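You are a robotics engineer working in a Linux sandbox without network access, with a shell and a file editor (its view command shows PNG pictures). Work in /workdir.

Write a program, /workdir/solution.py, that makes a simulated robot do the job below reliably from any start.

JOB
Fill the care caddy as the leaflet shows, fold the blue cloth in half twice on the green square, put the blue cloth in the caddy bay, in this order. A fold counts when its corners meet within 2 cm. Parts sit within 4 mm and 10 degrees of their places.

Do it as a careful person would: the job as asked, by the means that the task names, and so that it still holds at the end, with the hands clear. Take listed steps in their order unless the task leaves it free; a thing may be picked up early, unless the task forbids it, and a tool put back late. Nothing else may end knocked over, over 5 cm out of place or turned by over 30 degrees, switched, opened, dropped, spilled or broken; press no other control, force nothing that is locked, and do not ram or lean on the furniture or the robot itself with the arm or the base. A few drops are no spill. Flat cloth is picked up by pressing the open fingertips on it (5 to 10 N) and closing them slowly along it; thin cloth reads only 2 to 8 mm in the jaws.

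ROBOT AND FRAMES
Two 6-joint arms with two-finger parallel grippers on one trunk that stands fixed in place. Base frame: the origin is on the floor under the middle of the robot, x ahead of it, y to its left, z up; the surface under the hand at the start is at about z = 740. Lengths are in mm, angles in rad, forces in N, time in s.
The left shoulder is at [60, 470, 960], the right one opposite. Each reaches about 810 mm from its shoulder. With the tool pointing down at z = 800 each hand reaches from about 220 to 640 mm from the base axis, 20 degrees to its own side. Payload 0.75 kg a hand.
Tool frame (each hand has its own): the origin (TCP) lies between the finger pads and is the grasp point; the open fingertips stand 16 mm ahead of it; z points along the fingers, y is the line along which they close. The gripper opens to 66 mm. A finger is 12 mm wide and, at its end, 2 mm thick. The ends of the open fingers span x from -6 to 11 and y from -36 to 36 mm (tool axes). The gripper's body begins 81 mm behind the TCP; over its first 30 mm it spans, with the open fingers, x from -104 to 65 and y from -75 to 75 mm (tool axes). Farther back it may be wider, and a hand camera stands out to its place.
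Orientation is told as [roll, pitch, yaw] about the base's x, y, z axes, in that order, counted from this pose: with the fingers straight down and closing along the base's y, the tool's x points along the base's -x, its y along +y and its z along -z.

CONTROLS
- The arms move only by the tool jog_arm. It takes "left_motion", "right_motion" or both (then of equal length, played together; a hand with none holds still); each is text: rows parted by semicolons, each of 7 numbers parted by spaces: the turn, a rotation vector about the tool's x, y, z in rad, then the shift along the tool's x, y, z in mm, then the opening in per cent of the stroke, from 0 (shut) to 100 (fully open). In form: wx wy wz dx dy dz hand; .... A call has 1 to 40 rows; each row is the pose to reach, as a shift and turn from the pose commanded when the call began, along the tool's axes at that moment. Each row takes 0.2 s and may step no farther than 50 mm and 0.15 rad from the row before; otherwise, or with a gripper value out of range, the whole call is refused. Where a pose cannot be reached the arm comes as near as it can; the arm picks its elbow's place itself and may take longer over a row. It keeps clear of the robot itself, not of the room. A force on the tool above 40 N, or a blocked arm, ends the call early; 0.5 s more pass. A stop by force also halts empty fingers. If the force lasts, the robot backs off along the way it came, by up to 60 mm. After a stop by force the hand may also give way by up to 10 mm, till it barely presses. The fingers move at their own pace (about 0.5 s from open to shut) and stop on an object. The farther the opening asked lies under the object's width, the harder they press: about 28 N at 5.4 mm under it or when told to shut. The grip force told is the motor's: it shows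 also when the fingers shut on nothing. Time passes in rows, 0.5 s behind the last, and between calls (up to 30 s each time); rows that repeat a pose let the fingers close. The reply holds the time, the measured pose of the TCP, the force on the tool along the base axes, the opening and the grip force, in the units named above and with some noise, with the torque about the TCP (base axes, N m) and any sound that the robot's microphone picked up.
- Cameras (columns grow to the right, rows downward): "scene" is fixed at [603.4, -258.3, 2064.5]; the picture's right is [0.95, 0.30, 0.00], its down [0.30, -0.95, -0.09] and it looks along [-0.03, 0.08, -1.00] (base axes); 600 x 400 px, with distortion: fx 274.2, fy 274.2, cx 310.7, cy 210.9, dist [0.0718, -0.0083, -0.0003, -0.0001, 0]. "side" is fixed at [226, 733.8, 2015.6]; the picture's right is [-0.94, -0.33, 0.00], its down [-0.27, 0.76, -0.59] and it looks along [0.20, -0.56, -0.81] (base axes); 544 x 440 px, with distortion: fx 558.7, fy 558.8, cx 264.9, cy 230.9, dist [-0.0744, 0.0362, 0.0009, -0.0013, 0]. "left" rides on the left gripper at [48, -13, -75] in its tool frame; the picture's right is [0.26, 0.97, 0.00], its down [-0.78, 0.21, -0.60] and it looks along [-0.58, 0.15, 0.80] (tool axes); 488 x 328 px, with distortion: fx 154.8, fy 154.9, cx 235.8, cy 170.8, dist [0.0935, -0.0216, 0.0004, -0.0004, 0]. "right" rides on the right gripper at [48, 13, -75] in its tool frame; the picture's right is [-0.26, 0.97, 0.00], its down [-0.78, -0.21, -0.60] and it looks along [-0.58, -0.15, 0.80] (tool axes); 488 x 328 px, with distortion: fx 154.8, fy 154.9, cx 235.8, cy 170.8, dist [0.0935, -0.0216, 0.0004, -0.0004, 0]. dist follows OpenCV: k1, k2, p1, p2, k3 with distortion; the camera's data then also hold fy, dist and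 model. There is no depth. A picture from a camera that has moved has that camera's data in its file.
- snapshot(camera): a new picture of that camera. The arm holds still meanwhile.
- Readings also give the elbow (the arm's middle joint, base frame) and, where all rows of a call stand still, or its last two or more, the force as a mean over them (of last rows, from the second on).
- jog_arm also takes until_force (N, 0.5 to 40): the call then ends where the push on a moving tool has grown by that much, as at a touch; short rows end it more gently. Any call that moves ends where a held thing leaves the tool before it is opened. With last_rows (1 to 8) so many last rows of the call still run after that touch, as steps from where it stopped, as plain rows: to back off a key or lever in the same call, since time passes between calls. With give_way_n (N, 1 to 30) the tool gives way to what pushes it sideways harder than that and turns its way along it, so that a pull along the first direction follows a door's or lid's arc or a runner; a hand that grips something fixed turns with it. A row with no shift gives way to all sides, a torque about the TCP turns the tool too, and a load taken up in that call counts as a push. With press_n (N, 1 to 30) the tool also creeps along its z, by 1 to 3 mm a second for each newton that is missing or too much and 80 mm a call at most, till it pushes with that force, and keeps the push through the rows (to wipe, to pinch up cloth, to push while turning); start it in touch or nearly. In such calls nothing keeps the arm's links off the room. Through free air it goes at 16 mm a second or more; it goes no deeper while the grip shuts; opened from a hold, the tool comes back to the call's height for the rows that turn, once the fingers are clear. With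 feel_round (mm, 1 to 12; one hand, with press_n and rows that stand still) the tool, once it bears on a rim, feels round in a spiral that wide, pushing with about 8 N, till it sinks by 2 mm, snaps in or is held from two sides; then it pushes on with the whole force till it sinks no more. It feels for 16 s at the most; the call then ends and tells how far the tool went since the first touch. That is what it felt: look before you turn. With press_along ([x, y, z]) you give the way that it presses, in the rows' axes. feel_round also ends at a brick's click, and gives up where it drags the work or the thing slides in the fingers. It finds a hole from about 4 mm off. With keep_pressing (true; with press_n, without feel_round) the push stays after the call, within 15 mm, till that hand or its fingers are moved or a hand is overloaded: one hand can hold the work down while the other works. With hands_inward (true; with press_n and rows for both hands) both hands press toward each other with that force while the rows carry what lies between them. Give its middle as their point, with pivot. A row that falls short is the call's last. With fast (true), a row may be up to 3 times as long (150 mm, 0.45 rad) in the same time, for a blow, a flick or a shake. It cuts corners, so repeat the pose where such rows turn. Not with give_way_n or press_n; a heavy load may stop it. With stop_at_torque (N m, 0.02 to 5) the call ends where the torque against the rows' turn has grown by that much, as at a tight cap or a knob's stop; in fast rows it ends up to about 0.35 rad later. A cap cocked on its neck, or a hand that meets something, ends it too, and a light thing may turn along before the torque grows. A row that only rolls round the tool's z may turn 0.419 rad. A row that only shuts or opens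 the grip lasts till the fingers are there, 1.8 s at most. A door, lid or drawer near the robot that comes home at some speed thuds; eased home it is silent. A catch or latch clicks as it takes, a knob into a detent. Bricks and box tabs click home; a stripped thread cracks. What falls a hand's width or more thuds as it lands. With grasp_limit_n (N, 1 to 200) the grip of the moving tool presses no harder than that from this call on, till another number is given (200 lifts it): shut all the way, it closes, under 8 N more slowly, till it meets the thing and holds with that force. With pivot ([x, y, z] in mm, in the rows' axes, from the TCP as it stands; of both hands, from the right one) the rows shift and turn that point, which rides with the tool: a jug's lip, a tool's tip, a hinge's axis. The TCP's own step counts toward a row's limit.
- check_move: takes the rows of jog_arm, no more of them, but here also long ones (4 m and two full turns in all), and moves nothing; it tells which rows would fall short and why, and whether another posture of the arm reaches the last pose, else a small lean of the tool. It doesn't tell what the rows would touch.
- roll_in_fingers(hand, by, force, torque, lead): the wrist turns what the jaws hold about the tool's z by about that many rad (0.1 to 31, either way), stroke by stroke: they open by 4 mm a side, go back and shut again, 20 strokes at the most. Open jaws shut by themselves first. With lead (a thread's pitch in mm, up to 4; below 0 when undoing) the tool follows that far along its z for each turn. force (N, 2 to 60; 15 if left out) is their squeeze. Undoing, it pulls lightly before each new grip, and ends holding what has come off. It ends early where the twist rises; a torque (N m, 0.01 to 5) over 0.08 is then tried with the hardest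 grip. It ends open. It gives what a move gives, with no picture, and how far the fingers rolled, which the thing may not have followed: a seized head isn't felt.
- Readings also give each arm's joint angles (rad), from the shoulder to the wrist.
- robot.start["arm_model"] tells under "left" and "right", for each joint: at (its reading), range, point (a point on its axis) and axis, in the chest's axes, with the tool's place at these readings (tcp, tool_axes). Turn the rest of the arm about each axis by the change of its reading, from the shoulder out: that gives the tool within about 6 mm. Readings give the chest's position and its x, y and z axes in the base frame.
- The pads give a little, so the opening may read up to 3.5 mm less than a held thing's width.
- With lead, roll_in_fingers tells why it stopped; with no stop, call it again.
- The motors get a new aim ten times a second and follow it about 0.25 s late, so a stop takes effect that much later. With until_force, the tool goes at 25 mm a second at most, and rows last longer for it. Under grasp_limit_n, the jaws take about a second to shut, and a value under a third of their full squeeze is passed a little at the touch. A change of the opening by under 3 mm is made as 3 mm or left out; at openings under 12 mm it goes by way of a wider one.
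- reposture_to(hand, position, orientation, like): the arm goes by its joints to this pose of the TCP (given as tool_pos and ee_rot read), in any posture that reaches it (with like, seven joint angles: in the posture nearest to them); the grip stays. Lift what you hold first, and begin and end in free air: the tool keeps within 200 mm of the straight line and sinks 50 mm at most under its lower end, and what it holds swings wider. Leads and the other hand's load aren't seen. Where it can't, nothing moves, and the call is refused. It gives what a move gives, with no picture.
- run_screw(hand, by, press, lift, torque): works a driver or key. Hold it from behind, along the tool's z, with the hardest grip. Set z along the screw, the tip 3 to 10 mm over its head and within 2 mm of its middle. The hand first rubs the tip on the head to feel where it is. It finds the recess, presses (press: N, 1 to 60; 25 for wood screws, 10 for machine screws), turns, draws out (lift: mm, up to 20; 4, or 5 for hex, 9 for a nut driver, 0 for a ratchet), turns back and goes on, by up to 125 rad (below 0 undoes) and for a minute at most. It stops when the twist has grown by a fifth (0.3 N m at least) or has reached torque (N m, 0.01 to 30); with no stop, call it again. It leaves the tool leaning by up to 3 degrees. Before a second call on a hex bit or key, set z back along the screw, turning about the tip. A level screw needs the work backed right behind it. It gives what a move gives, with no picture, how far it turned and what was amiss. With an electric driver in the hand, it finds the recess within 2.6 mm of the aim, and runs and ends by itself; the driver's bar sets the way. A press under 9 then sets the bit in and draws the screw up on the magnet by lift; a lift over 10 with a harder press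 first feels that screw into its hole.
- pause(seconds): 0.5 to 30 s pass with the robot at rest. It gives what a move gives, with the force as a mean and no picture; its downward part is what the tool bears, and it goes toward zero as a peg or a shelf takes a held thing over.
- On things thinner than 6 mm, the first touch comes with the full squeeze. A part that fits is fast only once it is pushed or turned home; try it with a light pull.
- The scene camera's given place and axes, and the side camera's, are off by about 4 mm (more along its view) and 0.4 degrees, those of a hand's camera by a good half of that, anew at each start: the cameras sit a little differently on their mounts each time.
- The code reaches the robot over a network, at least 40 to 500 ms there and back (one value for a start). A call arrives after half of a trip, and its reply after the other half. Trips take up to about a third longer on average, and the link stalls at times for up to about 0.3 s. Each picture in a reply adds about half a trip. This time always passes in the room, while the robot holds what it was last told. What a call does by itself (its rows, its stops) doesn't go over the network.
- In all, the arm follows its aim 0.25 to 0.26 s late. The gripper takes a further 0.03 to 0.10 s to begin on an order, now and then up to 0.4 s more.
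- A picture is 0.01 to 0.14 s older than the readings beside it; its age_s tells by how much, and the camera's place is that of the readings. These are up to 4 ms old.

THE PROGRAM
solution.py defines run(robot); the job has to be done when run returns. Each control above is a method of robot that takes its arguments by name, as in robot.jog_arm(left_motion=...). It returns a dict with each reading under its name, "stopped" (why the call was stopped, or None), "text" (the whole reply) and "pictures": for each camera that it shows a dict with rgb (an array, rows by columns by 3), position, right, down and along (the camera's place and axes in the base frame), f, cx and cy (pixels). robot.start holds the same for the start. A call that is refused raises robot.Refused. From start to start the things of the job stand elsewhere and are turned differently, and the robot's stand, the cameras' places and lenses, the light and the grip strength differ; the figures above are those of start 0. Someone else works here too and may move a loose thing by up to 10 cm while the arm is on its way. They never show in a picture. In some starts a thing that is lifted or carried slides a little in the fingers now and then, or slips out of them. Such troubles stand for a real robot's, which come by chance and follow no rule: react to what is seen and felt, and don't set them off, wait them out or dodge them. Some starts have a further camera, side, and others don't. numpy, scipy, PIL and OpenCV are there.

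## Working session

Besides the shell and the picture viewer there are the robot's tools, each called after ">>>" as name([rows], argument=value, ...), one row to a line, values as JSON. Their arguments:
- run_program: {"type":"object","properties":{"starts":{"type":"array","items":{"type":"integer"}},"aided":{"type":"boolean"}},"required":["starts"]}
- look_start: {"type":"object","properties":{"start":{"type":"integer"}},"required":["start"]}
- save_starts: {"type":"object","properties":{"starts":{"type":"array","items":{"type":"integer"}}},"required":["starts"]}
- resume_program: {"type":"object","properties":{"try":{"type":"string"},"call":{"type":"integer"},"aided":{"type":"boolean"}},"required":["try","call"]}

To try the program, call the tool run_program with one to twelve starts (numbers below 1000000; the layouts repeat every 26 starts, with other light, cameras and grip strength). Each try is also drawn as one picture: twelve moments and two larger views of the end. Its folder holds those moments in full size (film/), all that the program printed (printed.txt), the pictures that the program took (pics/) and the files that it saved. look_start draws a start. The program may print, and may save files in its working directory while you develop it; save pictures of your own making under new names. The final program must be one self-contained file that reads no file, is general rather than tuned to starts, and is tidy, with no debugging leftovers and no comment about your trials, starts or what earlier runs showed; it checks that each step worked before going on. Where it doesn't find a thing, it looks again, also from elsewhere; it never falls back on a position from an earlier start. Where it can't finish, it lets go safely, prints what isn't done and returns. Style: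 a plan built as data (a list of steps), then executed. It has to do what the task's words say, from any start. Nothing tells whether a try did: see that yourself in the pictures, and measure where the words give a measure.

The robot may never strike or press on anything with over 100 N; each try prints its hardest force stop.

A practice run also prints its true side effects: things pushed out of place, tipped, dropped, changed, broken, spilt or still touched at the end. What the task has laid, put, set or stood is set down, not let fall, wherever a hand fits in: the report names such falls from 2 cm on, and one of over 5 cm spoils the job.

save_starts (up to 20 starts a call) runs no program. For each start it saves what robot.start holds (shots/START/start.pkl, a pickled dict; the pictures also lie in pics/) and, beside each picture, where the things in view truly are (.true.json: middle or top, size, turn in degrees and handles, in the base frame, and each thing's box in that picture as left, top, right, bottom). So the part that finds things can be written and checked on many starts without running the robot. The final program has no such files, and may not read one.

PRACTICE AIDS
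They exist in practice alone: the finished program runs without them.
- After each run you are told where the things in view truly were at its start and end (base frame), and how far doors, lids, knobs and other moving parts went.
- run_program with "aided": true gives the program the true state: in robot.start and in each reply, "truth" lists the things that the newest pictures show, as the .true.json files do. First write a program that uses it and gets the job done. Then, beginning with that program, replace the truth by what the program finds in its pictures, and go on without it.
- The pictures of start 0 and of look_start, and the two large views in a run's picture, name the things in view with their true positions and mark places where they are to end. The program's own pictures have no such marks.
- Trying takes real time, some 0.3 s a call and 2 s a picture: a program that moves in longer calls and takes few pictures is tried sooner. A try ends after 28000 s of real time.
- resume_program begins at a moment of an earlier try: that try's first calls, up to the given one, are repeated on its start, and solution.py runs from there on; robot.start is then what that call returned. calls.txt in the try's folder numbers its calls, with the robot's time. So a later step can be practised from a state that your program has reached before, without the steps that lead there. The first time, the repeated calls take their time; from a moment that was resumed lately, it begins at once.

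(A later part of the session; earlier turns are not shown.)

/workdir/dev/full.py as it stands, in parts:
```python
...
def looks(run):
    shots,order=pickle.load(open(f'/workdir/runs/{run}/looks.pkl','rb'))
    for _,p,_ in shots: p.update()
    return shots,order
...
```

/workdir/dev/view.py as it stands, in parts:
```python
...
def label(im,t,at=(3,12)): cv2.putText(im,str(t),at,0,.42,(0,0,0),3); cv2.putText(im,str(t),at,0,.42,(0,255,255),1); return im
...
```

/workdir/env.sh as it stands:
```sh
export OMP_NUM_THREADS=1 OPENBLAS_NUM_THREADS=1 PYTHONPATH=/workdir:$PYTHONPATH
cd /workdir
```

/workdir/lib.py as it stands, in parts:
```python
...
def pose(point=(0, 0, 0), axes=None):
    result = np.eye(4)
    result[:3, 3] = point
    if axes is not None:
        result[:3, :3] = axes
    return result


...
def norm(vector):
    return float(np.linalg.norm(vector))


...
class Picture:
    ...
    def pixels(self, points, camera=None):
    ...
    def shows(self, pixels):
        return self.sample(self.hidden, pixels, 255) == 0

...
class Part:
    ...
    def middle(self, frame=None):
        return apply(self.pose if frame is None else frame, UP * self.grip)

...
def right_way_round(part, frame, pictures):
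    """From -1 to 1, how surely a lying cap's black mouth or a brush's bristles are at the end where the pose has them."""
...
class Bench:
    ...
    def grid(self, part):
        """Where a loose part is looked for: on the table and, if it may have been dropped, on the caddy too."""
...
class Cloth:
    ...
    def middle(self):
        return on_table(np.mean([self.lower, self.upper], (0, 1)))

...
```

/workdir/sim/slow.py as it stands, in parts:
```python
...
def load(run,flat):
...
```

```bash
cd /workdir && cat src/50_parts.py src/55_bench.py
```

```text
# ---------------------------------------------------------------- the parts and how they are found

HUES = {"red": (2, 12), "orange": (34, 8), "yellow": (46, 7), "green": (143, 18), "purple": (266, 18),
        "blue": (213, 16)}        # middle and spread, in degrees


def likeness(rgb, colour):
    """How surely each pixel has this colour, from 0 to 1."""
    hue, saturation, value = np.moveaxis(cv2.cvtColor(np.float32(rgb), cv2.COLOR_RGB2HSV), -1, 0)
    if colour == "dark":
        return np.clip((0.6 - value) * 5, 0, 1) * np.clip((0.45 - saturation) * 5, 0, 1)
    middle, spread = HUES[colour]
    return np.exp(-0.5 * (((hue - middle + 180) % 360 - 180) / spread) ** 2) * np.clip((saturation - 0.2) * 5, 0, 1)


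@dataclass(eq=False)
class Part:
    """A round thing; its frame has its origin in its foot and z along its axis."""
    name: str
    profile: list                 # from the foot's middle on: radius, height, colour of the face up to there
    marks: list                   # heights on the axis with the colour that shows there
    bodies: list                  # the cylinders that enclose it: radius, height
    grip: float                   # the height at which it is held
    pose: np.ndarray = None
    home: bool = False
    mishaps: list = field(default_factory=list)      # the arms and tilts with which a move of it went wrong

    @property
    def radius(self):
        return self.bodies[0][0]

    @property
    def height(self):
        return self.bodies[-1][1]

    @property
    def upright(self):
        return self.pose[2, 2] > 0.8

    def middle(self, frame=None):
        return apply(self.pose if frame is None else frame, UP * self.grip)

    def blocks(self, frame=None):
        frame = self.pose if frame is None else frame
        return [Block(frame @ pose(UP * height / 2), (radius, height / 2), round=True) for radius, height in self.bodies]

    def edges(self, eye):
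        """The outlines of its coloured faces as seen from this point of its frame."""
        corners = np.array([(0, 0)] + [step[:2] for step in self.profile], float)
        colours = [step[2] for step in self.profile]
        slopes = unit(np.diff(corners, axis=0))
        around, found = circle(28), []

        def at(direction, section):
            return section[0] * direction + section[1] * UP

        def facing(k):
            return np.sum(unit(eye - at(around, corners[k])) * at(around, (slopes[k, 1], -slopes[k, 0])), 1)

        for k, colour in enumerate(colours):
            if colour is None:
                continue
            for other, corner, sign in ((k - 1, k, -1), (k + 1, k + 1, 1)):
                if 0 <= other < len(colours):
                    rim_points = Edges.of(at(around, corners[corner]), np.cross(UP, around), sign * at(around, slopes[k]), colour)
                    found.append(rim_points.only((facing(k) > 0) & (facing(other) <= 0) if colours[other] == colour else
                                                 facing(k) > 0.2))
            (radius, height), (outward, upward) = corners[k], slopes[k]
            across = upward * np.hypot(*eye[:2])
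            towards = radius * upward + (eye[2] - height) * outward
            if abs(towards) < 0.9 * abs(across):
                for side in (-1, 1):
                    direction = level(bearing(eye) + side * np.degrees(np.arccos(towards / across)))
                    count = int(norm(corners[k + 1] - corners[k]) / 2.5)
                    points = np.linspace(at(direction, corners[k]), at(direction, corners[k + 1]), count + 2)[1:-1]
                    found.append(Edges.of(points, at(direction, slopes[k]), at(direction, (upward, -outward)), colour))
        return Edges.join(found)


def make_parts():
    parts = [
        Part("tub", [(22.2, 0, None), (22.2, 17, None), (22.2, 36, "green"), (22.2, 46.4, None), (17.9, 46.4, None),
                     (0, 46.4, "orange")], [(25, "green"), (46, "orange")], [(22, 48)], 38),
        Part("lid", [(23.9, 0.5, "green"), (23.9, 13, "green"), (0, 13, "green")], [(7, "green")], [(24, 13)], 6.5),
        Part("bottle", [(15.9, 0, "orange"), (15.9, 19.7, "orange"), (15.9, 47, None), (15.9, 54.3, "orange"),
                        (5.8, 69.2, "orange"), (0, 69.2, None)], [(8, "orange"), (58, "orange")], [(16, 66), (7, 90)], 45),
        Part("cap", [(9, 0, "dark"), (9, 21, "dark"), (6.5, 25, "dark"), (0, 25, "dark")],
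             [(6, "dark"), (19, "dark")], [(9, 25)], 13)]
    parts += [Part(colour, [(9.8, 0, colour), (9.8, 49.4, colour), (4.6, 54.3, colour), (0, 54.3, colour)],
                   [(10, colour), (27, colour), (44, colour)], [(10, 54), (bristles, 107)], 45)
              for colour, bristles in zip(RING_COLOURS, (8.5, 6.5, 4.5))]
    return {part.name: part for part in parts}


def lying_pose(part, heading):
    return pose(UP * part.radius, turn([0, 0, np.radians(heading)]) @ turn([0, np.pi / 2, 0]))


def resting_spread(frame, across=8.0):
    """How far a thing that stands or lies on something may be off a guess."""
    return (across, across, 1.5, 0.7, 0.7, 0.0) if frame[2, 2] > 0.8 else (across, across, 1.5, 1.5, 1.5, 15.0)


def candidates(part, pictures, grid, count=5):
    """The poses on the grid at which the part's colours show on its axis and not beside it."""
    step, slices = grid[1, 0, 0] - grid[0, 0, 0], {}

    def seen(colour, point):
        height = round(point[2])
        if (colour, height) not in slices:
            total, views = 0, 0
            for picture in pictures:
                pixels = picture.pixels(grid + UP * height)
                weight = picture.shows(pixels) / np.sum((grid - picture.eye) ** 2, -1) * 300 ** 2
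                total, views = total + weight * picture.sample(likeness(picture.rgb, colour), pixels), views + weight
            slices[colour, height] = ndimage.gaussian_filter(total / (views + 0.2), part.radius / 3 / step)
        return np.roll(slices[colour, height], -np.round(point[:2] / step).astype(int), (0, 1))

    found = []
    for frames in ([np.eye(4)], [lying_pose(part, heading) for heading in range(0, 360, 20)]):
        frames = [shifted(frame, -part.middle(frame) * [1, 1, 0]) for frame in frames]
        scores = []
        for frame in frames:
            beside = [way for way in circle(8) @ frame[:3, :3].T if abs(way[2]) < 0.1]
            scores.append(np.mean([seen(colour, mark) - np.mean([seen(colour, mark + (part.radius + 8) * way) for way in beside], 0)
                                   for height, colour in part.marks for mark in [apply(frame, UP * height)]], 0))
        best, which = np.max(scores, 0), np.argmax(scores, 0)
        peaks = np.argwhere((best == ndimage.maximum_filter(best, int(25 / step))) & (best > max(0.06, 0.3 * best.max())))
        for i, j in sorted(peaks, key=lambda peak: -best[tuple(peak)])[:count]:
            found.append(shifted(frames[which[i, j]], grid[i, j]))
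    return found


def agreement(part, frame, pictures):
    """The share of the part's outline that shows as an edge with its colour just inside and another just outside."""
    fitting = visible = 0
    for picture in pictures:
        edges = part.edges(apply(inverse(frame), picture.eye)).moved(frame)
        if not len(edges.points):
            continue
        hits, at = picture.find_edges(edges, 1.5), picture.pixels(edges.points)
        sides = picture.sample(picture.rgb, np.array([at - 1.5 * hits.across, at + 2.5 * hits.across]))
        inside, outside = sum(likeness(sides, colour) * np.all(edges.colours == SIGNALS[colour], 1)
                              for colour in {step[2] for step in part.profile if step[2]})
        close = np.abs(np.sum((at - hits.pixels) * hits.across, 1)) < 1.0
        weight = (200 / max(norm(picture.eye - frame[:3, 3]), 200)) ** 2
        fitting += weight * np.sum(hits.found * close * np.clip(2 * (inside - outside), 0, 1))
        visible += weight * hits.visible.sum()
    return fitting / max(visible, 12)


def end_for_end(part, frame):
    """A lying part's pose with its coloured length turned round."""
    middle = np.mean([height for height, _ in part.marks])
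    return frame @ pose(2 * middle * UP, np.diag([1.0, -1.0, -1.0]))


def right_way_round(part, frame, pictures):
    """From -1 to 1, how surely a lying cap's black mouth or a brush's bristles are at the end where the pose has them."""
    votes = 0.0
    for picture, (sign, way) in itertools.product(pictures, ((1, frame), (-1, end_for_end(part, frame)))):
        if part.name == "cap":
            facing = unit(way[:3, 3] - picture.eye) @ way[:3, 2]
            patches = picture.pixels(apply(way, np.vstack([2 * circle(8), 4.5 * circle(8)])[:, None] + 1.5 * circle(4)))
            body = picture.pixels(apply(way, 4 * circle(4)[:, None] + np.arange(8, 21, 2)[:, None] * UP))
            if facing > 0.35 and picture.shows(patches).all() and picture.shows(body).all():
                darkest = picture.sample(picture.rgb, patches).mean((1, 2)).min() / np.median(picture.sample(picture.rgb, body))
                votes += sign * 3 * (facing - 0.25) * np.clip((0.45 - darkest) * 6, -0.7, 1)
        elif part.name in RING_COLOURS:
            axis = apply(way, np.arange(76, 102, 3)[:, None] * UP)
            aside = 13 * unit(np.cross(axis - picture.eye, way[:3, 2]))
            pixels = picture.pixels(np.array([axis, axis + aside, axis - aside]))
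            if picture.shows(pixels).all():
                on, *beside = picture.sample(picture.rgb, pixels)
                votes += sign * 2 * np.median(np.min(np.linalg.norm(beside - on, axis=-1), 0))
    return float(np.clip(votes, -1, 1))


def search(part, pictures, grid):
    """The part's possible poses in these pictures with their scores, the best first."""
    results = []
    for guess in candidates(part, pictures, grid):
        pair = []
        for frame in [guess] if guess[2, 2] > 0.5 else [guess, end_for_end(part, guess)]:
            frame, _ = fit(part.edges, frame, pictures, resting_spread(frame), (5, 4, 3, 2, 1.5))
            score = agreement(part, frame, pictures)
            pair.append((score + 0.3 * (frame[2, 2] < 0.5) * right_way_round(part, frame, pictures), score, frame))
        results.append(max(pair, key=lambda option: option[0])[1:])
    return sorted(results, key=lambda result: -result[0] - 0.1 * (result[1][2, 2] > 0.5 and part.name != "cap"))


# ---------------------------------------------------------------- what is known about the bench

SEATS = {"lid": ("tub", 40.0), "cap": ("bottle", 70.0)}      # what they go on, and the height of their foot on it
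LEAST_SCORE = {"cap": 0.68, "tub": 0.33, "bottle": 0.36}     # the agreement from which a part counts as found
# The caddy's floor, deck and walls as middle and half size; the first two leave room for fingertips to come down on them.
HOLLOW_CADDY = [((0, 0, -26), (95, 150, 5)), ((0, 92.5, -15), (95, 57.5, 10)), ((0, -147.5, -10), (95, 2.5, 10)),
                ((-92.5, -55, -10), (2.5, 95, 10)), ((92.5, -55, -10), (2.5, 95, 10))]


class Bench:
    """The arms and the things on the table, as last seen."""

    def __init__(self, robot):
        self.robot = robot
        self.left, self.right = self.arms = Arm(robot, "left"), Arm(robot, "right")
        self.parts = make_parts()
        self.caddy = self.square = self.leaflet = self.cloth = self.stack = self.busy = None

    def calibrate(self):
        calibration = calibrate(self.robot, self.left, self.right)
        self.caddy, self.square = calibration.caddy, calibration.square
        self.leaflet = leaflet_block(self.caddy)

    def use(self, arm):
        """Give the table to this arm."""
        if self.busy not in (None, arm):
            park(self.busy)
        self.busy = arm

    def goal(self, part):
        """The pose in which the leaflet shows the part."""
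        if part.name in SEATS:
            seat, height = SEATS[part.name]
            return pose(apply(self.parts[seat].pose, height * UP))
        return self.caddy @ pose([*HOLES[part.name][:2], FLOOR - DECK])

    def sight_caddy(self, picture):
        """The caddy's pose as this picture shows it; what is in the caddy is kept in step with it."""
        seen, share = fit(caddy_edges, self.caddy, [picture], (3, 3, 2, 0.3, 0.3, 0.7), (5, 3.5, 2.5, 1.5))
        print("   caddy %.2f" % share, (seen - self.caddy)[:3, 3], np.degrees(turn_vector(seen @ inverse(self.caddy))))
        if share < 0.25:
            return self.caddy
        change = flat_pose(*seen[:2, 3], np.radians(bearing(seen[:3, 0])), DECK) @ inverse(self.caddy)
        self.caddy = change @ self.caddy
        for part in self.parts.values():
            part.pose = change @ part.pose if part.home else part.pose
        return seen

    def loose(self):
        return [part for part in self.parts.values() if not part.home]

    def fixtures(self, hollow=False):
        boxes = HOLLOW_CADDY if hollow else [((0, 0, -10), (*CADDY_HALF, 10))]
        return ROBOT_BLOCKS + [self.leaflet] + [Block(self.caddy @ pose(middle), half) for middle, half in boxes]

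    def on_caddy(self, points):
        return np.all(np.abs(apply(inverse(self.caddy), points)[..., :2]) < CADDY_HALF, -1)

    def blocks(self, *without):
        """All that is to be kept off while these parts are handled."""
        return (self.fixtures(any(self.on_caddy(part.middle()) for part in without)) +
                [block for part in self.parts.values() if part.pose is not None and part not in without for block in part.blocks()])

    def grid(self, part):
        """Where a loose part is looked for: on the table and, if it may have been dropped, on the caddy too."""
        x, y = self.caddy[:2, 3]
        grid = table_grid((x - 252, x + 130), (y - 640, y + 190), 3, TABLE)
        if part.mishaps:
            grid[self.on_caddy(grid), 2] = DECK
            grid[np.all(np.abs(apply(inverse(self.caddy), grid) - BAY_CENTRE)[..., :2] < BAY_HALF, -1), 2] = FLOOR
        return grid

    def view(self, arm, target, opening=STROKE, **options):
        """A picture of the target, if this arm can get one."""
        tool = best_view(arm, target, self.fixtures(), **options)
        if tool is None:
            return []
        self.use(arm)
        rise(arm)
        arm.opening = opening
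        arm.swing(tool)
        return [arm.look()]

    def find(self, part, pictures):
        """The part's pose, if these pictures show it where nothing else is."""
        taken = self.fixtures(bool(part.mishaps)) + [block for other in self.parts.values() if other.home for block in other.blocks()]
        for score, frame in search(part, pictures, self.grid(part)):
            if score > LEAST_SCORE.get(part.name, 0.5) and clearance(part.middle(frame), taken) > 0:
                return frame
        return None

    def survey(self, wanted):
        """Find the loose parts anew; look on from elsewhere while the wanted one does not show."""
        rounds = ([(-150, -340), (-150, -220), (-150, -100), (-150, 10), (-150, 110)] + [(-20, 60), (-20, -60)] * bool(wanted.mishaps),
                  [(-110, -540), (-60, -430), (-70, -280), (-80, -140), (-190, -40), (-190, 70)])
        pictures = []
        for part in self.loose():
            part.pose = None
        for spots, height, lean in zip(rounds, (TRAVEL + 85, TRAVEL + 20), (0.3, 0.1)):
            for x, y in spots:
                spot = apply(self.caddy, [x, y, TABLE - DECK])
                pictures += self.view(self.right if spot[1] < -30 else self.left, spot,
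                                      height=height, sight=(lean, 0, -1), gazes=(8,))
            for part in self.loose():
                part.pose = self.find(part, pictures)
            if wanted.pose is not None:
                break
        for part in self.loose():
            if part.pose is not None and not part.upright:
                self.orient(part, pictures)

    def orient(self, part, pictures):
        """Make sure which end of a lying part is which, from views along its axis if need be."""
        for arm, end in itertools.product(sorted(self.arms, key=lambda arm: arm.sign * part.pose[1, 3]), (-1, 1)):
            if abs(right_way_round(part, part.pose, pictures)) > 0.6:
                break
            sight = end * part.pose[:3, 2] * (1.1 if part.name == "cap" else 0.3) - UP
            pictures = pictures + self.view(arm, part.middle(), height=TRAVEL - 20, sight=sight, gazes=(5, 20, 35))
            part.pose, _ = fit(part.edges, part.pose, pictures[-1:], resting_spread(part.pose, 3), (4, 2.5, 1.5))
        if right_way_round(part, part.pose, pictures) < 0:
            part.pose = end_for_end(part, part.pose)
```

```bash
cd /workdir && . ./env.sh && sed -n 160,184p runs/116_start160/full.txt | cut -c1-260; ls runs/116_start160 | head -30; grep -n "truly\|yellow" runs/116_start160/*.txt | head; cat src/60_handling.py src/65_filling.py
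```

```text
      step gap 12.9 drag 3.8 [ 1.7 -1.2] [-9.9  7.6  8.9]
   lowered [ 1.7 -1.2  0.9] [-9.9  7.6  8.9]
   refit red 0.53
   seen [ 3.7 -0.9  2.2] 0.7987229586964464
done: put the red brush in the red ring
== checkpoint 241 put the red brush in the red ring
  move yellow right cost 75 [299.7   4.8 740. ] tilt 65
   refit yellow 0.79
   refit yellow 0.74
      step gap 4.0 drag 3.1 [-0.1 -0.6] [-9.8 -7.6  3.4]
      step gap -0.2 drag 3.2 [ 0.1 -0.4] [-9.3 -8.2  4.6]
   before closing [ 0.2 -0.4  0.8]
   width 18.6
   refit yellow 0.54
   refit yellow 0.48
   refit yellow 0.47
   refit yellow 0.57
   in hand [-4.   0.5 -1.2] [ 0.1 -6.  -0.2]
      step gap 65.2 drag 3.5 [6.5 3.1] [ 3.   5.  25.9]
   refit yellow 0.00
looking again, since the yellow is not where it was set down
  survey tub 1.3 lid 1.4 bot 1.0 cap 1.1 red 1.4 yel ? pur 5.0
looking again, since the yellow is not to be seen
  survey tub 1.3 lid 1.4 bot 1.0 cap 1.1 red 1.4 yel ? pur 4.4
looking again, since the yellow is not to be seen
calls.txt
ck_0038.pkl
ck_0081.pkl
ck_0112.pkl
ck_0166.pkl
ck_0199.pkl
ck_0241.pkl
film
film.png
full.txt
log.pkl
looks.pkl
order.pkl
pics
printed.txt
solution.py
runs/116_start160/full.txt:166:  move yellow right cost 75 [299.7   4.8 740. ] tilt 65
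runs/116_start160/full.txt:167:   refit yellow 0.79
runs/116_start160/full.txt:168:   refit yellow 0.74
runs/116_start160/full.txt:173:   refit yellow 0.54
runs/116_start160/full.txt:174:   refit yellow 0.48
runs/116_start160/full.txt:175:   refit yellow 0.47
runs/116_start160/full.txt:176:   refit yellow 0.57
runs/116_start160/full.txt:179:   refit yellow 0.00
runs/116_start160/full.txt:180:looking again, since the yellow is not where it was set down
runs/116_start160/full.txt:182:looking again, since the yellow is not to be seen
# ---------------------------------------------------------------- choosing how to hold a part

TILTS = [sign * tilt for tilt in (0, 10, 20, 30, 40, 50, 57, 65, 75, 90, 105, 120) for sign in (1, -1)][1:]
PICK_GAPS, RELEASE_GAP = (6.5, 14.0), 4.5         # between each opened finger and a part
EASY = 75.0                       # the cost up to which no better way is looked for


def hand_points(opening):
    return np.vstack([HAND_POINTS, finger_points(opening)])


def held_at(part, frame):
    """The point of the tool that goes on the part's axis: near the fingertips for what is low."""
    return np.array([2.5, 0, 12.0 if (part.grip if frame[2, 2] > 0.8 else part.radius) < 21 else 0.0])


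def holds(arm, part, frame, point, blocks, tilts=TILTS, gaps=(RELEASE_GAP,)):
    """For each tilt against its axis, the best way to hold the part at this pose: cost, tool pose and opening."""
    best, hands = {}, {opening: hand_points(opening) for opening in np.minimum(2 * (part.radius + np.array(gaps)), STROKE)}
    blocks = [block for block in blocks if block.distance(frame[:3, 3]) < 300]
    down = bearing(frame[:3, :3].T @ -UP)
    for tilt in tilts:
        for heading in range(0, 360, 12) if frame[2, 2] > 0.8 else [down + 180 * (tilt < 0)]:
            tool = frame @ tool_pose(UP * part.grip, heading, tilt) @ pose(-point)
            if tool[2, 2] > -0.2 or arm.slack(tool) < 0 or arm.slack(shifted(tool, 90 * UP)) < -6:
                continue
            body = apply(tool, HAND_POINTS)
            if body[:, 2].min() < TABLE + 10 or clearance(body, part.blocks(frame)) < 3:
                continue
            joints = np.abs(arm.joints_for(tool))
            strain = np.degrees(np.arccos(min(-tool[2, 2], 1))) / 3 + 100 / (arm.slack(tool) + 8) + 3 * joints[3] + 2 * joints[5]
            strain += 8 * part.mishaps.count((arm, tilt))
            if part.name in RING_COLOURS:        # seen from nearly along its axis, a brush's bristles hide its handle
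                eye = apply(inverse(frame) @ tool, arm.mount[:3, 3]) - UP * part.grip
                strain += 2 * max(24 - np.degrees(np.arccos(unit(eye)[2])), 0)
            for opening, points in hands.items():
                points = apply(tool, points)
                room = clearance(points, blocks)
                if room > 4 and points[:, 2].min() > TABLE - 1:
                    way = strain + 100 / room + 60 / (opening - 2 * part.radius + 3), tool, opening
                    best[tilt] = min(best.get(tilt, way), way, key=lambda option: option[0])
    return best


@dataclass
class Move:
    """A way for one arm to take a part to a pose."""
    cost: float
    arm: Arm
    part: Part
    goal: np.ndarray
    pick: np.ndarray
    place: np.ndarray
    opening: float
    tilt: float


def cheapest(moves):
    return min(filter(None, moves), key=lambda move: move.cost, default=None)


def joined(arm, part, goal, picks, places):
    return cheapest(Move(cost + places[tilt][0], arm, part, goal, pick, places[tilt][1], opening, tilt)
                    for tilt, (cost, pick, opening) in picks.items() if tilt in places)


def moves_to(arms, part, goals, blocks):
    """The best move of the part to each of these poses that one of the arms can take it to."""
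    point = held_at(part, part.pose)
    picks = {arm: holds(arm, part, part.pose, point, blocks, gaps=PICK_GAPS) for arm in arms}
    for goal in goals if any(picks.values()) else ():
        move = cheapest(joined(arm, part, goal, picks[arm], holds(arm, part, goal, point, blocks, list(picks[arm])))
                        for arm in arms if picks[arm])
        if move:
            yield move


def resting_poses(bench, part, blocks, near_y):
    """Poses of the part on the free table before the caddy, those with most room and near that y first."""
    spots = apply(bench.caddy, table_grid((-210, -134), (-420, 141), 15, TABLE - DECK).reshape(-1, 3))
    room = np.min([block.distance(spots + 30 * UP) for block in blocks], 0)
    chosen = []
    for k in np.argsort(0.3 * np.abs(spots[:, 1] - near_y) + 0.1 * spots[:, 0] - np.minimum(room, 90)):
        if room[k] > part.radius + 18 and len(chosen) < 8 and all(norm(spots[k] - spot) > 40 for spot in chosen):
            chosen.append(spots[k])
            lying = [] if part.upright else [lying_pose(part, heading) for heading in range(0, 360, 45)]
            for frame in [np.eye(4)] + lying:
                frame = shifted(frame, spots[k] - apply(frame, UP * part.height / 2) * [1, 1, 0])
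                if clearance(apply(frame, np.linspace(0, part.height, 6)[:, None] * UP), blocks) > part.radius + 10:
                    yield frame


def way_home(bench, part, blocks):
    """The move that takes the part home, or to where the left arm can take it home from."""
    left, goal, places = bench.left, bench.goal(part), {}
    best = next(moves_to([left], part, [goal], blocks), None)
    if best and best.cost < EASY:
        return best
    for count, move in enumerate(moves_to(bench.arms, part, resting_poses(bench, part, blocks, 10), blocks)):
        point = held_at(part, move.goal)
        if point[2] not in places:
            places[point[2]] = holds(left, part, goal, point, blocks)
        picks = holds(left, part, move.goal, point, blocks, list(places[point[2]]), gaps=PICK_GAPS)
        onward = joined(left, part, goal, picks, places[point[2]])
        if onward:
            move.cost = 25 + (move.cost + onward.cost) / 2
            best = cheapest([best, move])
        if best and best.cost < EASY + count / 2:
            break
    return best


def move_aside(bench, part, keep_off):
    """A move of the part to a free place outside these blocks."""
    blocks = bench.blocks(part)
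    for near_y in (bench.caddy[1, 3] + 90, part.pose[1, 3]):
        move = next(moves_to(bench.arms, part, resting_poses(bench, part, blocks + keep_off, near_y), blocks), None)
        if move:
            return move
    return None


def next_move(bench, part):
    """The next move on the part's way home; that may be to set aside a part that is in the hand's way."""
    others = sorted((other for other in bench.loose() if other is not part and other.pose is not None),
                    key=lambda other: norm(other.middle() - part.middle()))
    for count in range(min(len(others), 3) + 1):
        for hindrances in itertools.combinations(others, count):
            move = way_home(bench, part, bench.blocks(part, *hindrances))
            if move and not hindrances:
                return move
            for other in hindrances if move else ():
                aside = move_aside(bench, other, [Block(pose(part.middle(frame)), (85, 200), round=True)
                                                  for frame in (part.pose, move.goal)])
                if aside:
                    return aside
    raise Trouble(f"there is no way to take hold of the {part.name}")


# ---------------------------------------------------------------- moving parts

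CARRY_SPEED = 110


def travel(arm, tool, blocks, load=np.zeros((0, 3)), speed=200):
    """Go to a pose: straight up, across at the least height that is clear of the blocks, and straight down."""
    points, start = np.vstack([hand_points(max(arm.opening, arm.width)), load]), arm.tool
    for height in np.arange(max(min(start[2, 3], TRAVEL), tool[2, 3]), TRAVEL + 160, 12):
        way = arm.arc(at_height(start, max(height, start[2, 3])), at_height(tool, height))
        swept = np.array([apply(arm.true_pose(way(s)), points) for s in np.linspace(0, 1, 25)])
        if swept[..., 2].min() > TABLE + 25 and clearance(swept, blocks) > 24:
            break
    else:
        height = max(start[2, 3], tool[2, 3], TRAVEL + 40)
    arrived = height < start[2, 3] + 2 or arm.lift(height, 0.6 * speed)
    arrived = arrived and arm.swing(at_height(tool, height), speed)
    if not (arrived and (height < tool[2, 3] + 2 or arm.lift(tool[2, 3], 0.6 * speed))):
        raise Trouble(f"the {arm.name} arm was stopped: {arm.reply['stopped'] or 'out of reach'}")


def refit(part, frame, picture, spread, axes=np.eye(3)):
    """The part's pose near this one in a close picture, and how well the picture agrees with it."""
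    best, best_score = frame, 0.0
    for reaches in ((8, 5, 3, 2, 1.5), (22, 15, 10, 7, 5, 3, 2, 1.5)):
        seen, _ = fit(part.edges, frame, [picture], spread, reaches, axes)
        score = agreement(part, seen, [picture])
        if best_score < 0.4 and score > best_score + 0.1:
            best, best_score = seen, score
    print("   refit %s %.2f" % (part.name, best_score))
    return best, best_score


def pick(bench, move):
    """Take the part as planned, after a look from above and one between the fingers; returns its pose in the tool."""
    arm, part, tool = move.arm, move.part, move.pick
    bench.use(arm)
    top = part.pose[2, 3] + (part.height if part.upright else part.radius)
    rise_by = max(top + 30 - apply(tool, FINGERTIP * UP)[2], 60)
    eye = (apply(tool, arm.mount[:3, 3]) - part.middle()) * [1, 1, 0]
    back = unit(eye) * max(-0.5 * rise_by * unit(eye) @ tool[:3, 2], 55 - norm(eye), 0) * (top > TABLE + 60)
    arm.opening = move.opening
    travel(arm, shifted(tool, rise_by * UP + back), bench.blocks())
    for spread in (7.0, 2.5):
        picture = arm.look()
        seen, score = refit(part, part.pose, picture, resting_spread(part.pose, spread))
        if score < 0.4 or norm(part.middle(seen) - part.middle()) > 2 * spread:
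            raise Trouble(f"the {part.name} is not where it was")
        if not part.upright and right_way_round(part, seen, [picture]) < -0.4:
            raise Trouble(f"the {part.name} lies the other way round")
        tool, part.pose = carried(tool, part.pose, seen, part.grip * UP), seen
        if spread > 5:
            if norm(back) > 8:
                arm.swing(shifted(tool, rise_by * UP), 100)
            arm.line(shifted(tool, 10 * UP), 80)
    arm.settle(tool, FINGERTIP * UP, (2.0, 2.0), tries=3)
    arm.lower(shifted(tool, UP), FINGERTIP * UP, (1.0, 2.0), step=5)
    held = inverse(arm.tool) @ part.pose
    print("   before closing", (arm.tool - tool)[:3, 3])
    arm.set_opening(0)
    print("   width", arm.width)
    if not holding(arm, part):
        arm.set_opening(move.opening)
        raise Trouble(f"the fingers did not close on the {part.name}")
    axis = held[:3, 2] * [1, 0, 1]
    return carried(held, held, pose(part.middle(held) * [1, 0, 1] - part.grip * unit(axis),
                                    np.c_[np.zeros((3, 2)), unit(axis)]))


def holding(arm, part):
    return arm.opening == 0 and 2 * part.radius - 6 < arm.width < 2 * part.radius + 3


def in_hand(part, held, picture):
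    """The held part's pose in the tool as the picture shows it, even if it has slid or turned between the fingers."""
    axes, expected = picture.tool[:3, :3], picture.tool @ held
    seen, score = refit(part, expected, picture, (1.5, 0.3, 0.7, 0.5, 3, 0.5), axes)
    for slide in (0, 5, 10) if score < 0.55 else ():
        other, better = refit(part, shifted(expected, -slide * UP), picture, (4, 0.3, 5, 0.5, 12, 0.5), axes)
        if better > score + 0.12:
            seen, score = other, better - 0.11
    print("   in hand", (inverse(picture.tool) @ seen - held)[:3, 3], np.degrees(turn_vector(inverse(picture.tool) @ seen @ inverse(held))))
    return inverse(picture.tool) @ seen if score > 0.3 else held


def load_points(part, held):
    return apply(held, np.vstack([part.radius * circle(8) + height * UP for height in np.linspace(0, part.height, 5)]))


def carry(bench, arm, part, held, tool):
    """Take the held part through the air to this pose of the tool."""
    travel(arm, tool, bench.blocks(part), load_points(part, held), CARRY_SPEED)
    arm.settle(tool, held[:3, 3], (2.5, 2.0), tries=2)
    if not holding(arm, part):
        raise Trouble(f"the {part.name} slipped out of the fingers")


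def let_go(arm, part):
    arm.snapped = False
    arm.line(arm.tool, 50)
    arm.set_opening(2 * (part.radius + RELEASE_GAP), 2)
    arm.lift(arm.tool[2, 3] + 35, 70)


def set_down(bench, arm, part, held, tool, goal):
    """Set the held part down on the table, holding it much as at that pose of the tool."""
    carry(bench, arm, part, held, shifted(carried(tool, tool @ held, goal), 16 * UP))
    held = in_hand(part, held, arm.look())
    arm.lower(shifted(carried(tool, tool @ held, goal), -12 * UP), held[:3, 3], (3.0, 2.0))
    let_go(arm, part)
    part.pose, score = refit(part, goal, arm.look(), resting_spread(goal, 5))
    DEBUG(bench, arm, part, None, goal)
    if score < 0.4:
        raise Trouble(f"the {part.name} is not where it was set down")


def insert(bench, move, held):
    """Lower the held part into its pocket, or press it on until it snaps; try anew where it meets the rim."""
    arm, part, pushed = move.arm, move.part, move.part.name in SEATS
    depth = bench.parts[SEATS[part.name][0]].height - SEATS[part.name][1] if pushed else DECK - FLOOR
    carry(bench, arm, part, held, shifted(carried(move.place, move.place @ held, move.goal), (depth + 14) * UP))
    for attempt in range(7):
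        picture = arm.look()
        held = in_hand(part, held, picture)
        goal = bench.sight_caddy(picture) @ inverse(bench.caddy) @ bench.goal(part)
        tool, foot, allowed = carried(move.place, move.place @ held, goal), held[:3, 3], (0.6, 2.0)

        def short():
            return (arm.tool @ held - goal)[2, 3]

        arm.lower(shifted(tool, (depth + 5) * UP), foot, allowed)
        print("   settled", arm.settle(tool, foot, allowed, tries=4), (arm.tool @ held - goal)[:3, 3])
        arm.lower(shifted(tool, -12 * UP), foot, allowed)
        print("   lowered", (arm.tool @ held - goal)[:3, 3], arm.force)
        if attempt >= 4 and short() > 0.65 * depth:
            arm.set_opening(0, 2, press_n=5, feel_round=4, press_along=list(-arm.tool[2, :3].round(4)))
            print("FELT", (arm.tool @ held - goal)[:3, 3], arm.force)
        if pushed and (short() < 0.65 * depth or attempt >= 2):
            arm.lower(shifted(tool, -12 * UP), foot, allowed, push=17 + 2 * attempt)
            print("   pushed", (arm.tool @ held - goal)[:3, 3], arm.force)
        if not holding(arm, part):
            raise Trouble(f"the {part.name} slipped out of the fingers")
        if arm.snapped or (short() < depth / 2 and (not pushed or attempt >= 3)):
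            break
        print("RETRY", part.name, (arm.tool @ held - goal)[:3, 3])
        DEBUG(bench, arm, part, held, goal)
        arm.lift(tool[2, 3] + depth + 16, 60)
    else:
        raise Trouble(f"the {part.name} does not go into its place")
    let_go(arm, part)
    part.pose, part.home = bench.goal(part), True
    seen, score = refit(part, part.pose, arm.look(), (2, 2, 2, 2, 2, 0))
    print("   seen", (seen - goal)[:3, 3], np.degrees(np.arccos(min(seen[2, 2], 1))))
    DEBUG(bench, arm, part, None, goal)


def put_back(bench, arm, part, held, tool):
    """Lower a part that is still in hand onto the spot where it was picked up; it may hang lower than it did."""
    slid = 0 if holding(arm, part) else part.height - part.grip
    with contextlib.suppress(Trouble):
        if norm((arm.tool - tool)[:2, 3]) > 10:
            load = load_points(part, inverse(tool) @ shifted(tool @ held, -slid * UP))
            travel(arm, shifted(tool, (slid + 16) * UP), bench.blocks(part), load, CARRY_SPEED)
        arm.snapped = False
        arm.lower(shifted(tool, -5 * UP), held[:3, 3], (3.0, 2.0))
    let_go(arm, part)


def make_move(bench, move):
    """Carry out a move; if it fails with the part still in hand, put that back where it was."""
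    arm, part = move.arm, move.part
    part.mishaps.append((arm, move.tilt))
    held = pick(bench, move)
    tool = arm.tool
    try:
        if norm(move.goal - bench.goal(part)) < 1:
            insert(bench, move, held)
        else:
            set_down(bench, arm, part, held, move.place, move.goal)
    except Trouble:
        if arm.opening == 0 and arm.width > 2:
            put_back(bench, arm, part, held, tool)
        raise
    part.mishaps.pop()


def DEBUG(*args):
    pass


def REPORT(*args):
    pass
```

```bash
cd /workdir && . ./env.sh && sed -n 241,268p runs/116_start160/calls.txt | cut -c1-200; ls runs/116_start160/pics | awk -F_ '$1>=240 && $1<=275' | tr '\n' ' '; cat src/20_arm.py | sed -n 1,260p
```

```text
241 390.0 s snapshot
242 392.6 s jog_arm
243 395.8 s jog_arm
244 399.6 s jog_arm
245 401.6 s jog_arm
246 401.6 s snapshot
247 403.7 s jog_arm
248 403.8 s snapshot
249 404.6 s jog_arm
250 405.4 s jog_arm
251 406.3 s jog_arm
252 409.2 s jog_arm
253 413.8 s jog_arm
254 416.0 s jog_arm
255 416.8 s jog_arm
256 417.5 s jog_arm
257 417.6 s snapshot
258 418.5 s jog_arm
259 419.9 s jog_arm
260 421.3 s jog_arm
261 423.1 s jog_arm
262 423.1 s snapshot
263 424.9 s jog_arm
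264 430.5 s jog_arm
265 430.6 s snapshot
266 432.4 s jog_arm
267 432.5 s snapshot
268 436.1 s jog_arm
246_left.json 246_left.png 259_left.json 259_left.png 274_left.json 274_left.png # ---------------------------------------------------------------- arms

UPPER_ARM, FOREARM, HAND = 305.85, 300.0, 199.7
UPPER_ARM_RISE = 1.3748           # elevation of the upper arm at joint reading zero
STROKE = 66.0                     # opening of the gripper
JOINTS = [0, 1, 3, 4, 5, 6]       # the robot lists a seventh joint that does not move
SAG = np.radians([0.0, -0.22, -0.17, 0.0, 0.0, 0.0])        # how far a joint's aim has to lead it,
FRICTION = np.radians([0.17, 0.55, 0.3, 0.3, 0.2, 0.28])    # for its load and in the way it moves
AGILITY = np.radians([0.3, 0.07, 0.14, 0.8, 0.8, 0.8])      # how much of a fine correction each joint takes on
MAX_ROWS = 40


class Arm:
    """One arm: its kinematics, the errors of its readings, and its motions in true coordinates."""

    def __init__(self, robot, name):
        self.robot, self.name = robot, name
        self.sign = 1 if name == "right" else -1
        model = robot.start["arm_model"][name]
        self.shoulder = np.round(robot.start["chest position"], -1) + model["point"][1]
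        self.limits = np.array(model["range"])[JOINTS]
        self.errors = np.zeros(15)      # joint offsets, shift of the base, shift and turn of the camera
        self.opening, self.snapped = STROKE, False
        self.drag = 4.0                 # what friction alone reads as an upward force while the tool sinks
        self.white = white_of(robot.start["pictures"][name]["rgb"])
        self.take_readings(robot.start)
        self.command, self.doubt = self.reading, 0.2
        self.mount = self.told_mount = inverse(self.reading) @ camera_pose(robot.start["pictures"][name])

    def take_readings(self, reply):
        axes = Rotation.from_euler("xyz", reply[f"{self.name}_ee_rot"]).as_matrix() @ FINGERS_DOWN
        self.reading = pose(reply[f"{self.name}_tool_pos"], axes)
        self.joints = np.array(reply[f"{self.name}_joint angles"])[JOINTS]
        self.width = reply[f"{self.name}_gripper_width"]
        self.force = np.array(reply[f"{self.name}_contact_force"])
        self.reply = reply

    def forward(self, joints):
        """The pose of the tool of a faultless arm at these joint angles."""
        sign = self.sign
        axes = turn([0, 0, sign * joints[0]])
        wrist = self.shoulder + axes @ turn([0, joints[1] - UPPER_ARM_RISE, 0])[:, 0] * UPPER_ARM
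        axes = axes @ turn([0, joints[1] + joints[2] - np.pi / 2, 0])
        wrist = wrist + axes[:, 0] * FOREARM
        axes = axes @ turn([sign * joints[3], 0, 0]) @ turn([0, joints[4] + np.pi / 2, 0])
        axes = axes @ turn([0, 0, sign * joints[5]])
        return pose(wrist + axes[:, 2] * HAND, axes)

    def backward(self, tool):
        """The joint angles of a faultless arm for this pose, stretched out if it is too far."""
        wrist = tool[:3, 3] - HAND * tool[:3, 2] - self.shoulder
        heading = np.arctan2(wrist[1], wrist[0])
        span = np.clip(norm(wrist), 60, UPPER_ARM + FOREARM - 1)
        rise = np.arctan2(wrist[2], np.hypot(wrist[0], wrist[1]))
        upper = rise + np.arccos((UPPER_ARM ** 2 + span ** 2 - FOREARM ** 2) / (2 * UPPER_ARM * span))
        fore = rise - np.arccos((FOREARM ** 2 + span ** 2 - UPPER_ARM ** 2) / (2 * FOREARM * span))
        axes = turn([0, 0, heading]) @ turn([0, -fore, 0])
        along, side, above = axes.T @ tool[:3, 2]
        roll, pitch = np.arctan2(side, -above), np.arccos(np.clip(along, -1, 1))
        rest = (axes @ turn([roll, 0, 0]) @ turn([0, pitch + np.pi / 2, 0])).T @ tool[:3, 0]
        shoulder = UPPER_ARM_RISE - upper
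        return np.array([self.sign * heading, shoulder, np.pi / 2 - shoulder - fore,
                         self.sign * roll, pitch, self.sign * np.arctan2(rest[1], rest[0])])

    def true_pose(self, joints, errors=None):
        errors = self.errors if errors is None else errors
        return shifted(self.forward(joints + errors[:6]), errors[6:9])

    def corrected(self, reading, joints, errors=None):
        """Where the tool truly is when it is read at this pose."""
        return self.true_pose(joints, errors) @ inverse(self.forward(joints)) @ reading

    def true_mount(self, errors=None):
        errors = self.errors if errors is None else errors
        return pose(self.mount[:3, 3] + errors[9:12], turn(errors[12:15]) @ self.mount[:3, :3])

    def joints_for(self, tool):
        """The joint readings at which the tool truly has this pose."""
        return self.backward(shifted(tool, -self.errors[6:9])) - self.errors[:6]

    @property
    def tool(self):
        return self.corrected(self.reading, self.joints)

    def heading_to(self, point):
        return bearing(np.asarray(point)[:2] - self.shoulder[:2])

    def slack(self, tool):
        """How far this pose is inside the arm's comfortable range (mm, or as much at the joints)."""
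        joints = self.joints_for(tool)
        span = norm(tool[:3, 3] - HAND * tool[:3, 2] - self.shoulder - self.errors[6:9])
        room = min(np.min(joints - self.limits[:, 0]), np.min(self.limits[:, 1] - joints)) - 0.1
        wrist = min(joints[4] - 0.3, 2.2 - abs(joints[3]))
        return min(592 - span, 150 * min(room, wrist))

    def jog(self, path, openings=None, **options):
        """Send the arm through these joint readings, one for each row."""
        openings = [self.opening] * len(path) if openings is None else list(openings)
        for first in range(0, len(path), MAX_ROWS):
            rows, back = [], inverse(self.command)
            for joints, opening in zip(path[first:first + MAX_ROWS], openings[first:]):
                goal = self.forward(joints)
                step = back @ goal
                rows.append(" ".join(f"{v:.4f}" for v in
                                     (*turn_vector(step), *step[:3, 3], 100 * opening / STROKE)))
            self.take_readings(self.robot.jog_arm(**{f"{self.name}_motion": ";".join(rows)}, **options))
            self.opening = opening
            self.snapped |= any(sound in self.reply["text"] for sound in ("snap", "click"))
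            # Rows count from the robot's own aim, which it moves untold when it halts or presses.
            halted = self.reply["stopped"] or "out of reach" in self.reply["text"]
            self.command = self.reading if halted else goal
            if "press_n" in options and not halted:
                sunk = self.reading[2, 3] - 1.8 * options["press_n"] - goal[2, 3]
                along = goal[:3, :3] @ options.get("press_along", UP)
                self.command = shifted(goal, along * sunk / along[2])
            self.doubt = 1.0 if halted or "press_n" in options else self.doubt
            if halted:
                return False
        return True

    def aim(self):
        return self.backward(self.command)

    def free_move(self, way, speed):
        """A move through free air; how far it ends from its goal tells where the robot's aim has got to."""
        arrived = self.follow(way, speed)
        if arrived:
            miss = self.reading @ inverse(self.forward(way(1)))
            self.command = blend(self.command, miss @ self.command, self.doubt)
            self.doubt = max(self.doubt / (1 + self.doubt), 0.2)
        return arrived

    def follow(self, way, speed, keep_lead=False, **options):
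        """Move along way(0..1), which gives joint readings, easing in and out."""
        shares = np.linspace(0, 1, 41)
        samples = [self.forward(way(s)) for s in shares]
        times = np.cumsum([0] + [max(norm(b[:3, 3] - a[:3, 3]) / min(speed * 0.2, 44),
                                     norm(turn_vector(b @ inverse(a))) / 0.125, 1e-6)
                                 for a, b in zip(samples, samples[1:])])
        count = int(np.ceil(times[-1])) + 3
        pace = np.minimum(np.minimum(np.arange(1, count + 1), np.arange(count, 0, -1)) / 2.5, 1)
        first_lead, path = self.aim() - way(0), []
        for row, s in enumerate(np.interp(np.cumsum(pace) / pace.sum(), times / times[-1], shares)):
            moving = np.clip((way(s) - way(max(s - 0.1, 0))) / np.radians(0.1), -1, 1)
            taken_up = 0 if keep_lead else min((row + 1) / 4, 1)
            path.append(way(s) + (1 - taken_up) * first_lead + taken_up * (SAG + moving * FRICTION))
        return self.jog(path, **options)

    def arc(self, first, last):
        """The shortest way of the joints between two poses, lifted where it would dip under its ends."""
        start, goal, heights = self.joints_for(first), self.joints_for(last), (first[2, 3], last[2, 3])

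        def way(s):
            between = self.true_pose(start + s * (goal - start))
            return self.joints_for(shifted(between, UP * max(np.interp(s, (0, 1), heights) - between[2, 3], 0)))
        return way

    def swing(self, tool, speed=220):
        return self.free_move(self.arc(self.tool, tool), speed)

    def lift(self, height, speed=150):
        """Go straight up to a height."""
        tool = self.tool
        return self.free_move(lambda s: self.joints_for(shifted(tool, s * (height - tool[2, 3]) * UP)), speed)

    def trace(self, way, speed=150, **options):
        """Move the tool through the poses way(0..1), beginning where it is."""
        return self.follow(lambda s: self.joints_for(way(s)), speed, **options)

    def line(self, tool, speed=150, **options):
        start = self.tool
        return self.trace(lambda s: blend(start, tool, s), speed, **options)

    def creep(self, shift, speed=30, **options):
        """Go on by a short straight step with the joints loaded as they are."""
        return self.line(shifted(self.tool, shift), speed, keep_lead=True, **options)

    def miss(self, tool, point, allowed, at=None):
        """How far the tool is from a pose: a point of it seen from above, and its axes, in shares of what is allowed."""
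        at = self.tool if at is None else at
        across, lean = allowed
        return np.r_[(apply(tool, point) - apply(at, point))[:2] / across,
                     np.degrees(turn_vector(tool @ inverse(at))) / [lean, lean, 2.0]]

    def steer(self, tool, point, allowed, sink=0.0):
        """One step against the miss, and down by sink; the wrist, which sticks least, does the most."""
        here = self.true_pose(self.joints)
        slopes = np.array([self.miss(tool, point, allowed, here) -
                           self.miss(tool, point, allowed, self.true_pose(self.joints + 1e-3 * step))
                           for step in np.diag(AGILITY)]).T / 1e-3
        change = AGILITY * (slopes.T @ np.linalg.solve(slopes @ slopes.T + 0.1 * np.eye(5), self.miss(tool, point, allowed)))
        change *= 0.85 * min(1, np.radians(3) / np.abs(change).max())
        if sink:
            there = self.true_pose(self.joints + change)
            change = self.joints_for(shifted(there, (apply(here, point) - apply(there, point) - sink)[2] * UP)) - self.joints
        way = np.sign(change) * (np.abs(change) > np.radians(0.06))
        lead = self.aim() - self.joints
        return self.jog([self.aim() + change + way * np.clip(0.6 * FRICTION - way * (lead - SAG), 0, 1.5 * FRICTION)])

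    def settle(self, tool, point, allowed, tries=6):
        """Work off what friction leaves of the miss; allowed holds mm across and degrees of lean."""
        for _ in range(tries):
            miss = self.miss(tool, point, allowed)
            if max(norm(miss[:2]), norm(miss[2:4]), abs(miss[4])) < 1:
                return True
            self.steer(tool, point, allowed)
        return False

    def lower(self, tool, point, allowed, push=4.0, step=4.0):
        """Steer down to a pose in short steps, until it is reached, something snaps or it takes more than push (N)."""
        def gap():
            return (apply(self.tool, point) - apply(tool, point))[2]

        for _ in range(int(gap() / step + push / 2) + 6):
            before = gap()
            if before < 1.0 or self.snapped or not self.steer(tool, point, allowed, min(before, step)):
                return
            print("      step gap %.1f drag %.1f" % (gap(), self.drag), (apply(self.tool, point) - apply(tool, point))[:2], self.force)
            if before - gap() > 0.6 * step:
                self.drag += 0.25 * np.clip(self.force[2] - self.drag, -2, 2)
            elif self.force[2] > self.drag + push:
                return

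    def set_opening(self, opening, rows=1, **options):
        openings = np.linspace(self.opening, opening, rows + 1)[1:]
        return self.jog([self.aim()] * rows, openings, **options)

    def look(self):
        return Picture(self.robot.snapshot(camera=self.name)["pictures"][self.name], self)
```

```bash
cd /workdir && . ./env.sh && cat > /tmp/y1.py <<'E'
from dev.full import *
shots,order=looks('116_start160')
ck=pickle.load(open('/workdir/runs/116_start160/ck_0241.pkl','rb')); b=ck[1][0]; part=b.parts['yellow']
print(part.pose.round(2)); print({k:v for k,v in ck[2].items() if 'yellow' in k})
ims=[]
for n,p,t in shots:
    if 36<n<=262:
        px=p.pixels(part.middle()[None])
        if p.shows(px).all() and n<262:
            v=right_way_round(part,part.pose,[p]); print(n,px.round(),round(v,2), round(norm(p.eye-part.middle())))
            if n<60 or n>240:
                x,y=px[0].astype(int); im=bgr(p.rgb); 
                im=cv2.copyMakeBorder(im,90,90,90,90,cv2.BORDER_CONSTANT)[y:y+180,x:x+180]
                ims.append(label(cv2.resize(im,None,fx=2,fy=2,interpolation=cv2.INTER_CUBIC),'%d %.2f'%(n,v)))
cv2.imwrite('/tmp/a.png',grid(ims,4))
E
python /tmp/y1.py
```

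```text
[[ 2.0000e-02 -8.5000e-01  5.2000e-01  3.6576e+02]
 [ 3.0000e-02  5.2000e-01  8.5000e-01 -2.3626e+02]
 [-1.0000e+00 -0.0000e+00  3.0000e-02  7.5130e+02]
 [ 0.0000e+00  0.0000e+00  0.0000e+00  1.0000e+00]]
{'yellow nozzle brush': {'name': 'yellow nozzle brush', 'centre': [366.0, -239.0, 750.0], 'size': [20.0, 20.0, 107.0], 'yaw': -28.0, 'tilt': 93, 'foot_top_z': [732.0, 767.0]}}
37 [[224. 140.]] -0.08 499Traceback (most recent call last):
  File "/tmp/y1.py", line 12, in <module>
    x,y=px[0].astype(int); im=bgr(p.rgb);
                              ~~~^^^^^^^
  File "/workdir/dev/view.py", line 2, in bgr
    def bgr(p,gain=200,gam=.8): return (p.rgb[...,::-1].clip(0,9)**gam*gain).clip(0,255).astype(np.uint8).copy()
                                        ^^^^^
AttributeError: 'numpy.ndarray' object has no attribute 'rgb'
```

View /tmp/a.png

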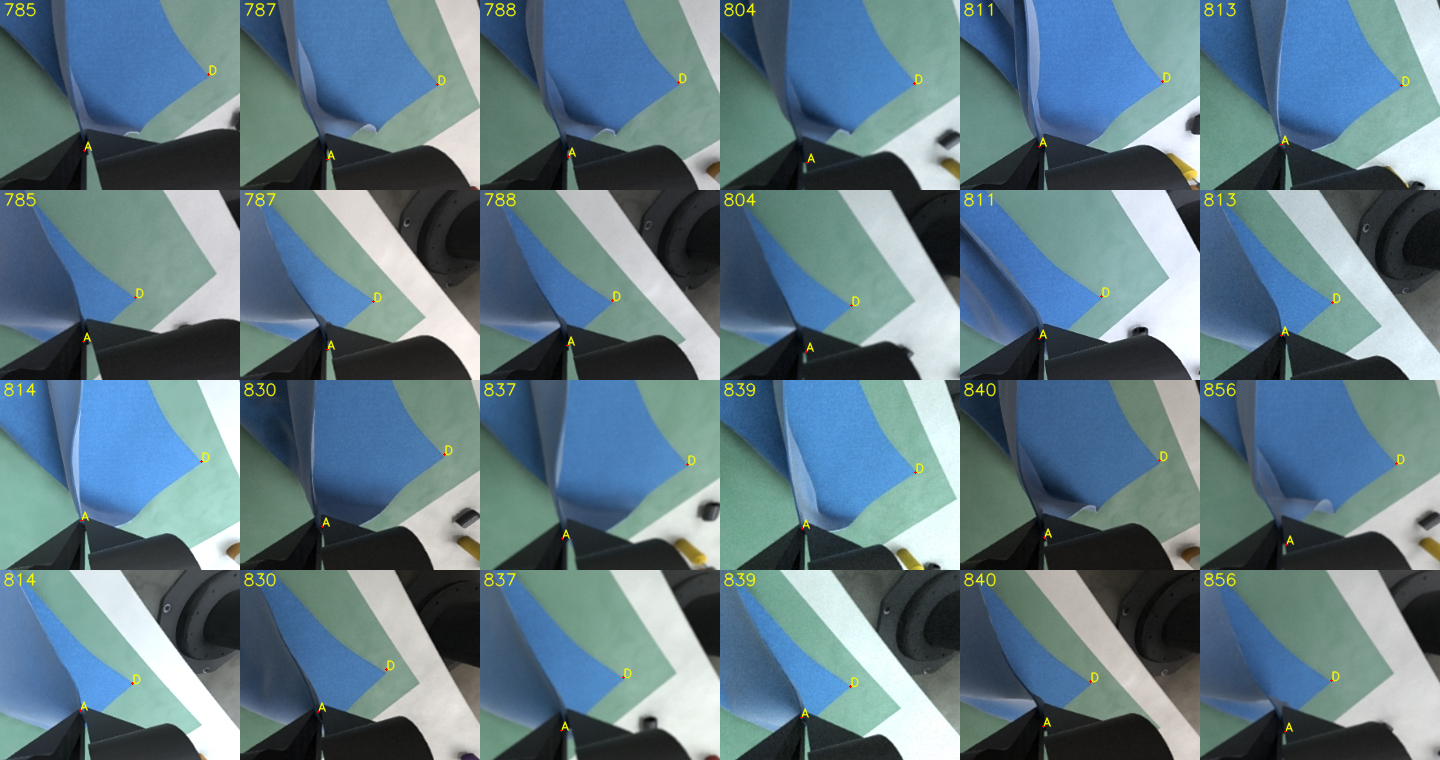

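```bash
cd /workdir && . ./env.sh && sed -i 's/bgr(p.rgb)/bgr(p)/' /tmp/y1.py && python /tmp/y1.py
```

```text
[[ 2.0000e-02 -8.5000e-01  5.2000e-01  3.6576e+02]
 [ 3.0000e-02  5.2000e-01  8.5000e-01 -2.3626e+02]
 [-1.0000e+00 -0.0000e+00  3.0000e-02  7.5130e+02]
 [ 0.0000e+00  0.0000e+00  0.0000e+00  1.0000e+00]]
{'yellow nozzle brush': {'name': 'yellow nozzle brush', 'centre': [366.0, -239.0, 750.0], 'size': [20.0, 20.0, 107.0], 'yaw': -28.0, 'tilt': 93, 'foot_top_z': [732.0, 767.0]}}
37 [[224. 140.]] -0.08 499
40 [[267.  87.]] 0.1 336
42 [[208. 117.]] 0.17 339
47 [[25. 12.]] 0.29 475
117 [[203. 110.]] -0.07 219
120 [[175.  84.]] 0.0 137
135 [[319. 299.]] 0.0 367
140 [[172. 228.]] 0.09 411
142 [[154. 271.]] 0.04 375
202 [[274.  81.]] -0.25 234
205 [[274. 132.]] 0.42 149
246 [[241. 140.]] -0.25 162
248 [[240. 146.]] 0.02 110Traceback (most recent call last):
  File "/tmp/y1.py", line 15, in <module>
    cv2.imwrite('/tmp/a.png',grid(ims,4))
    ~~~~~~~~~~~^^^^^^^^^^^^^^^^^^^^^^^^^^
cv2.error: OpenCV(4.12.0) /io/opencv/modules/imgcodecs/src/loadsave.cpp:1146: error: (-215:Assertion failed) !_img.empty() in function 'imwrite'
```

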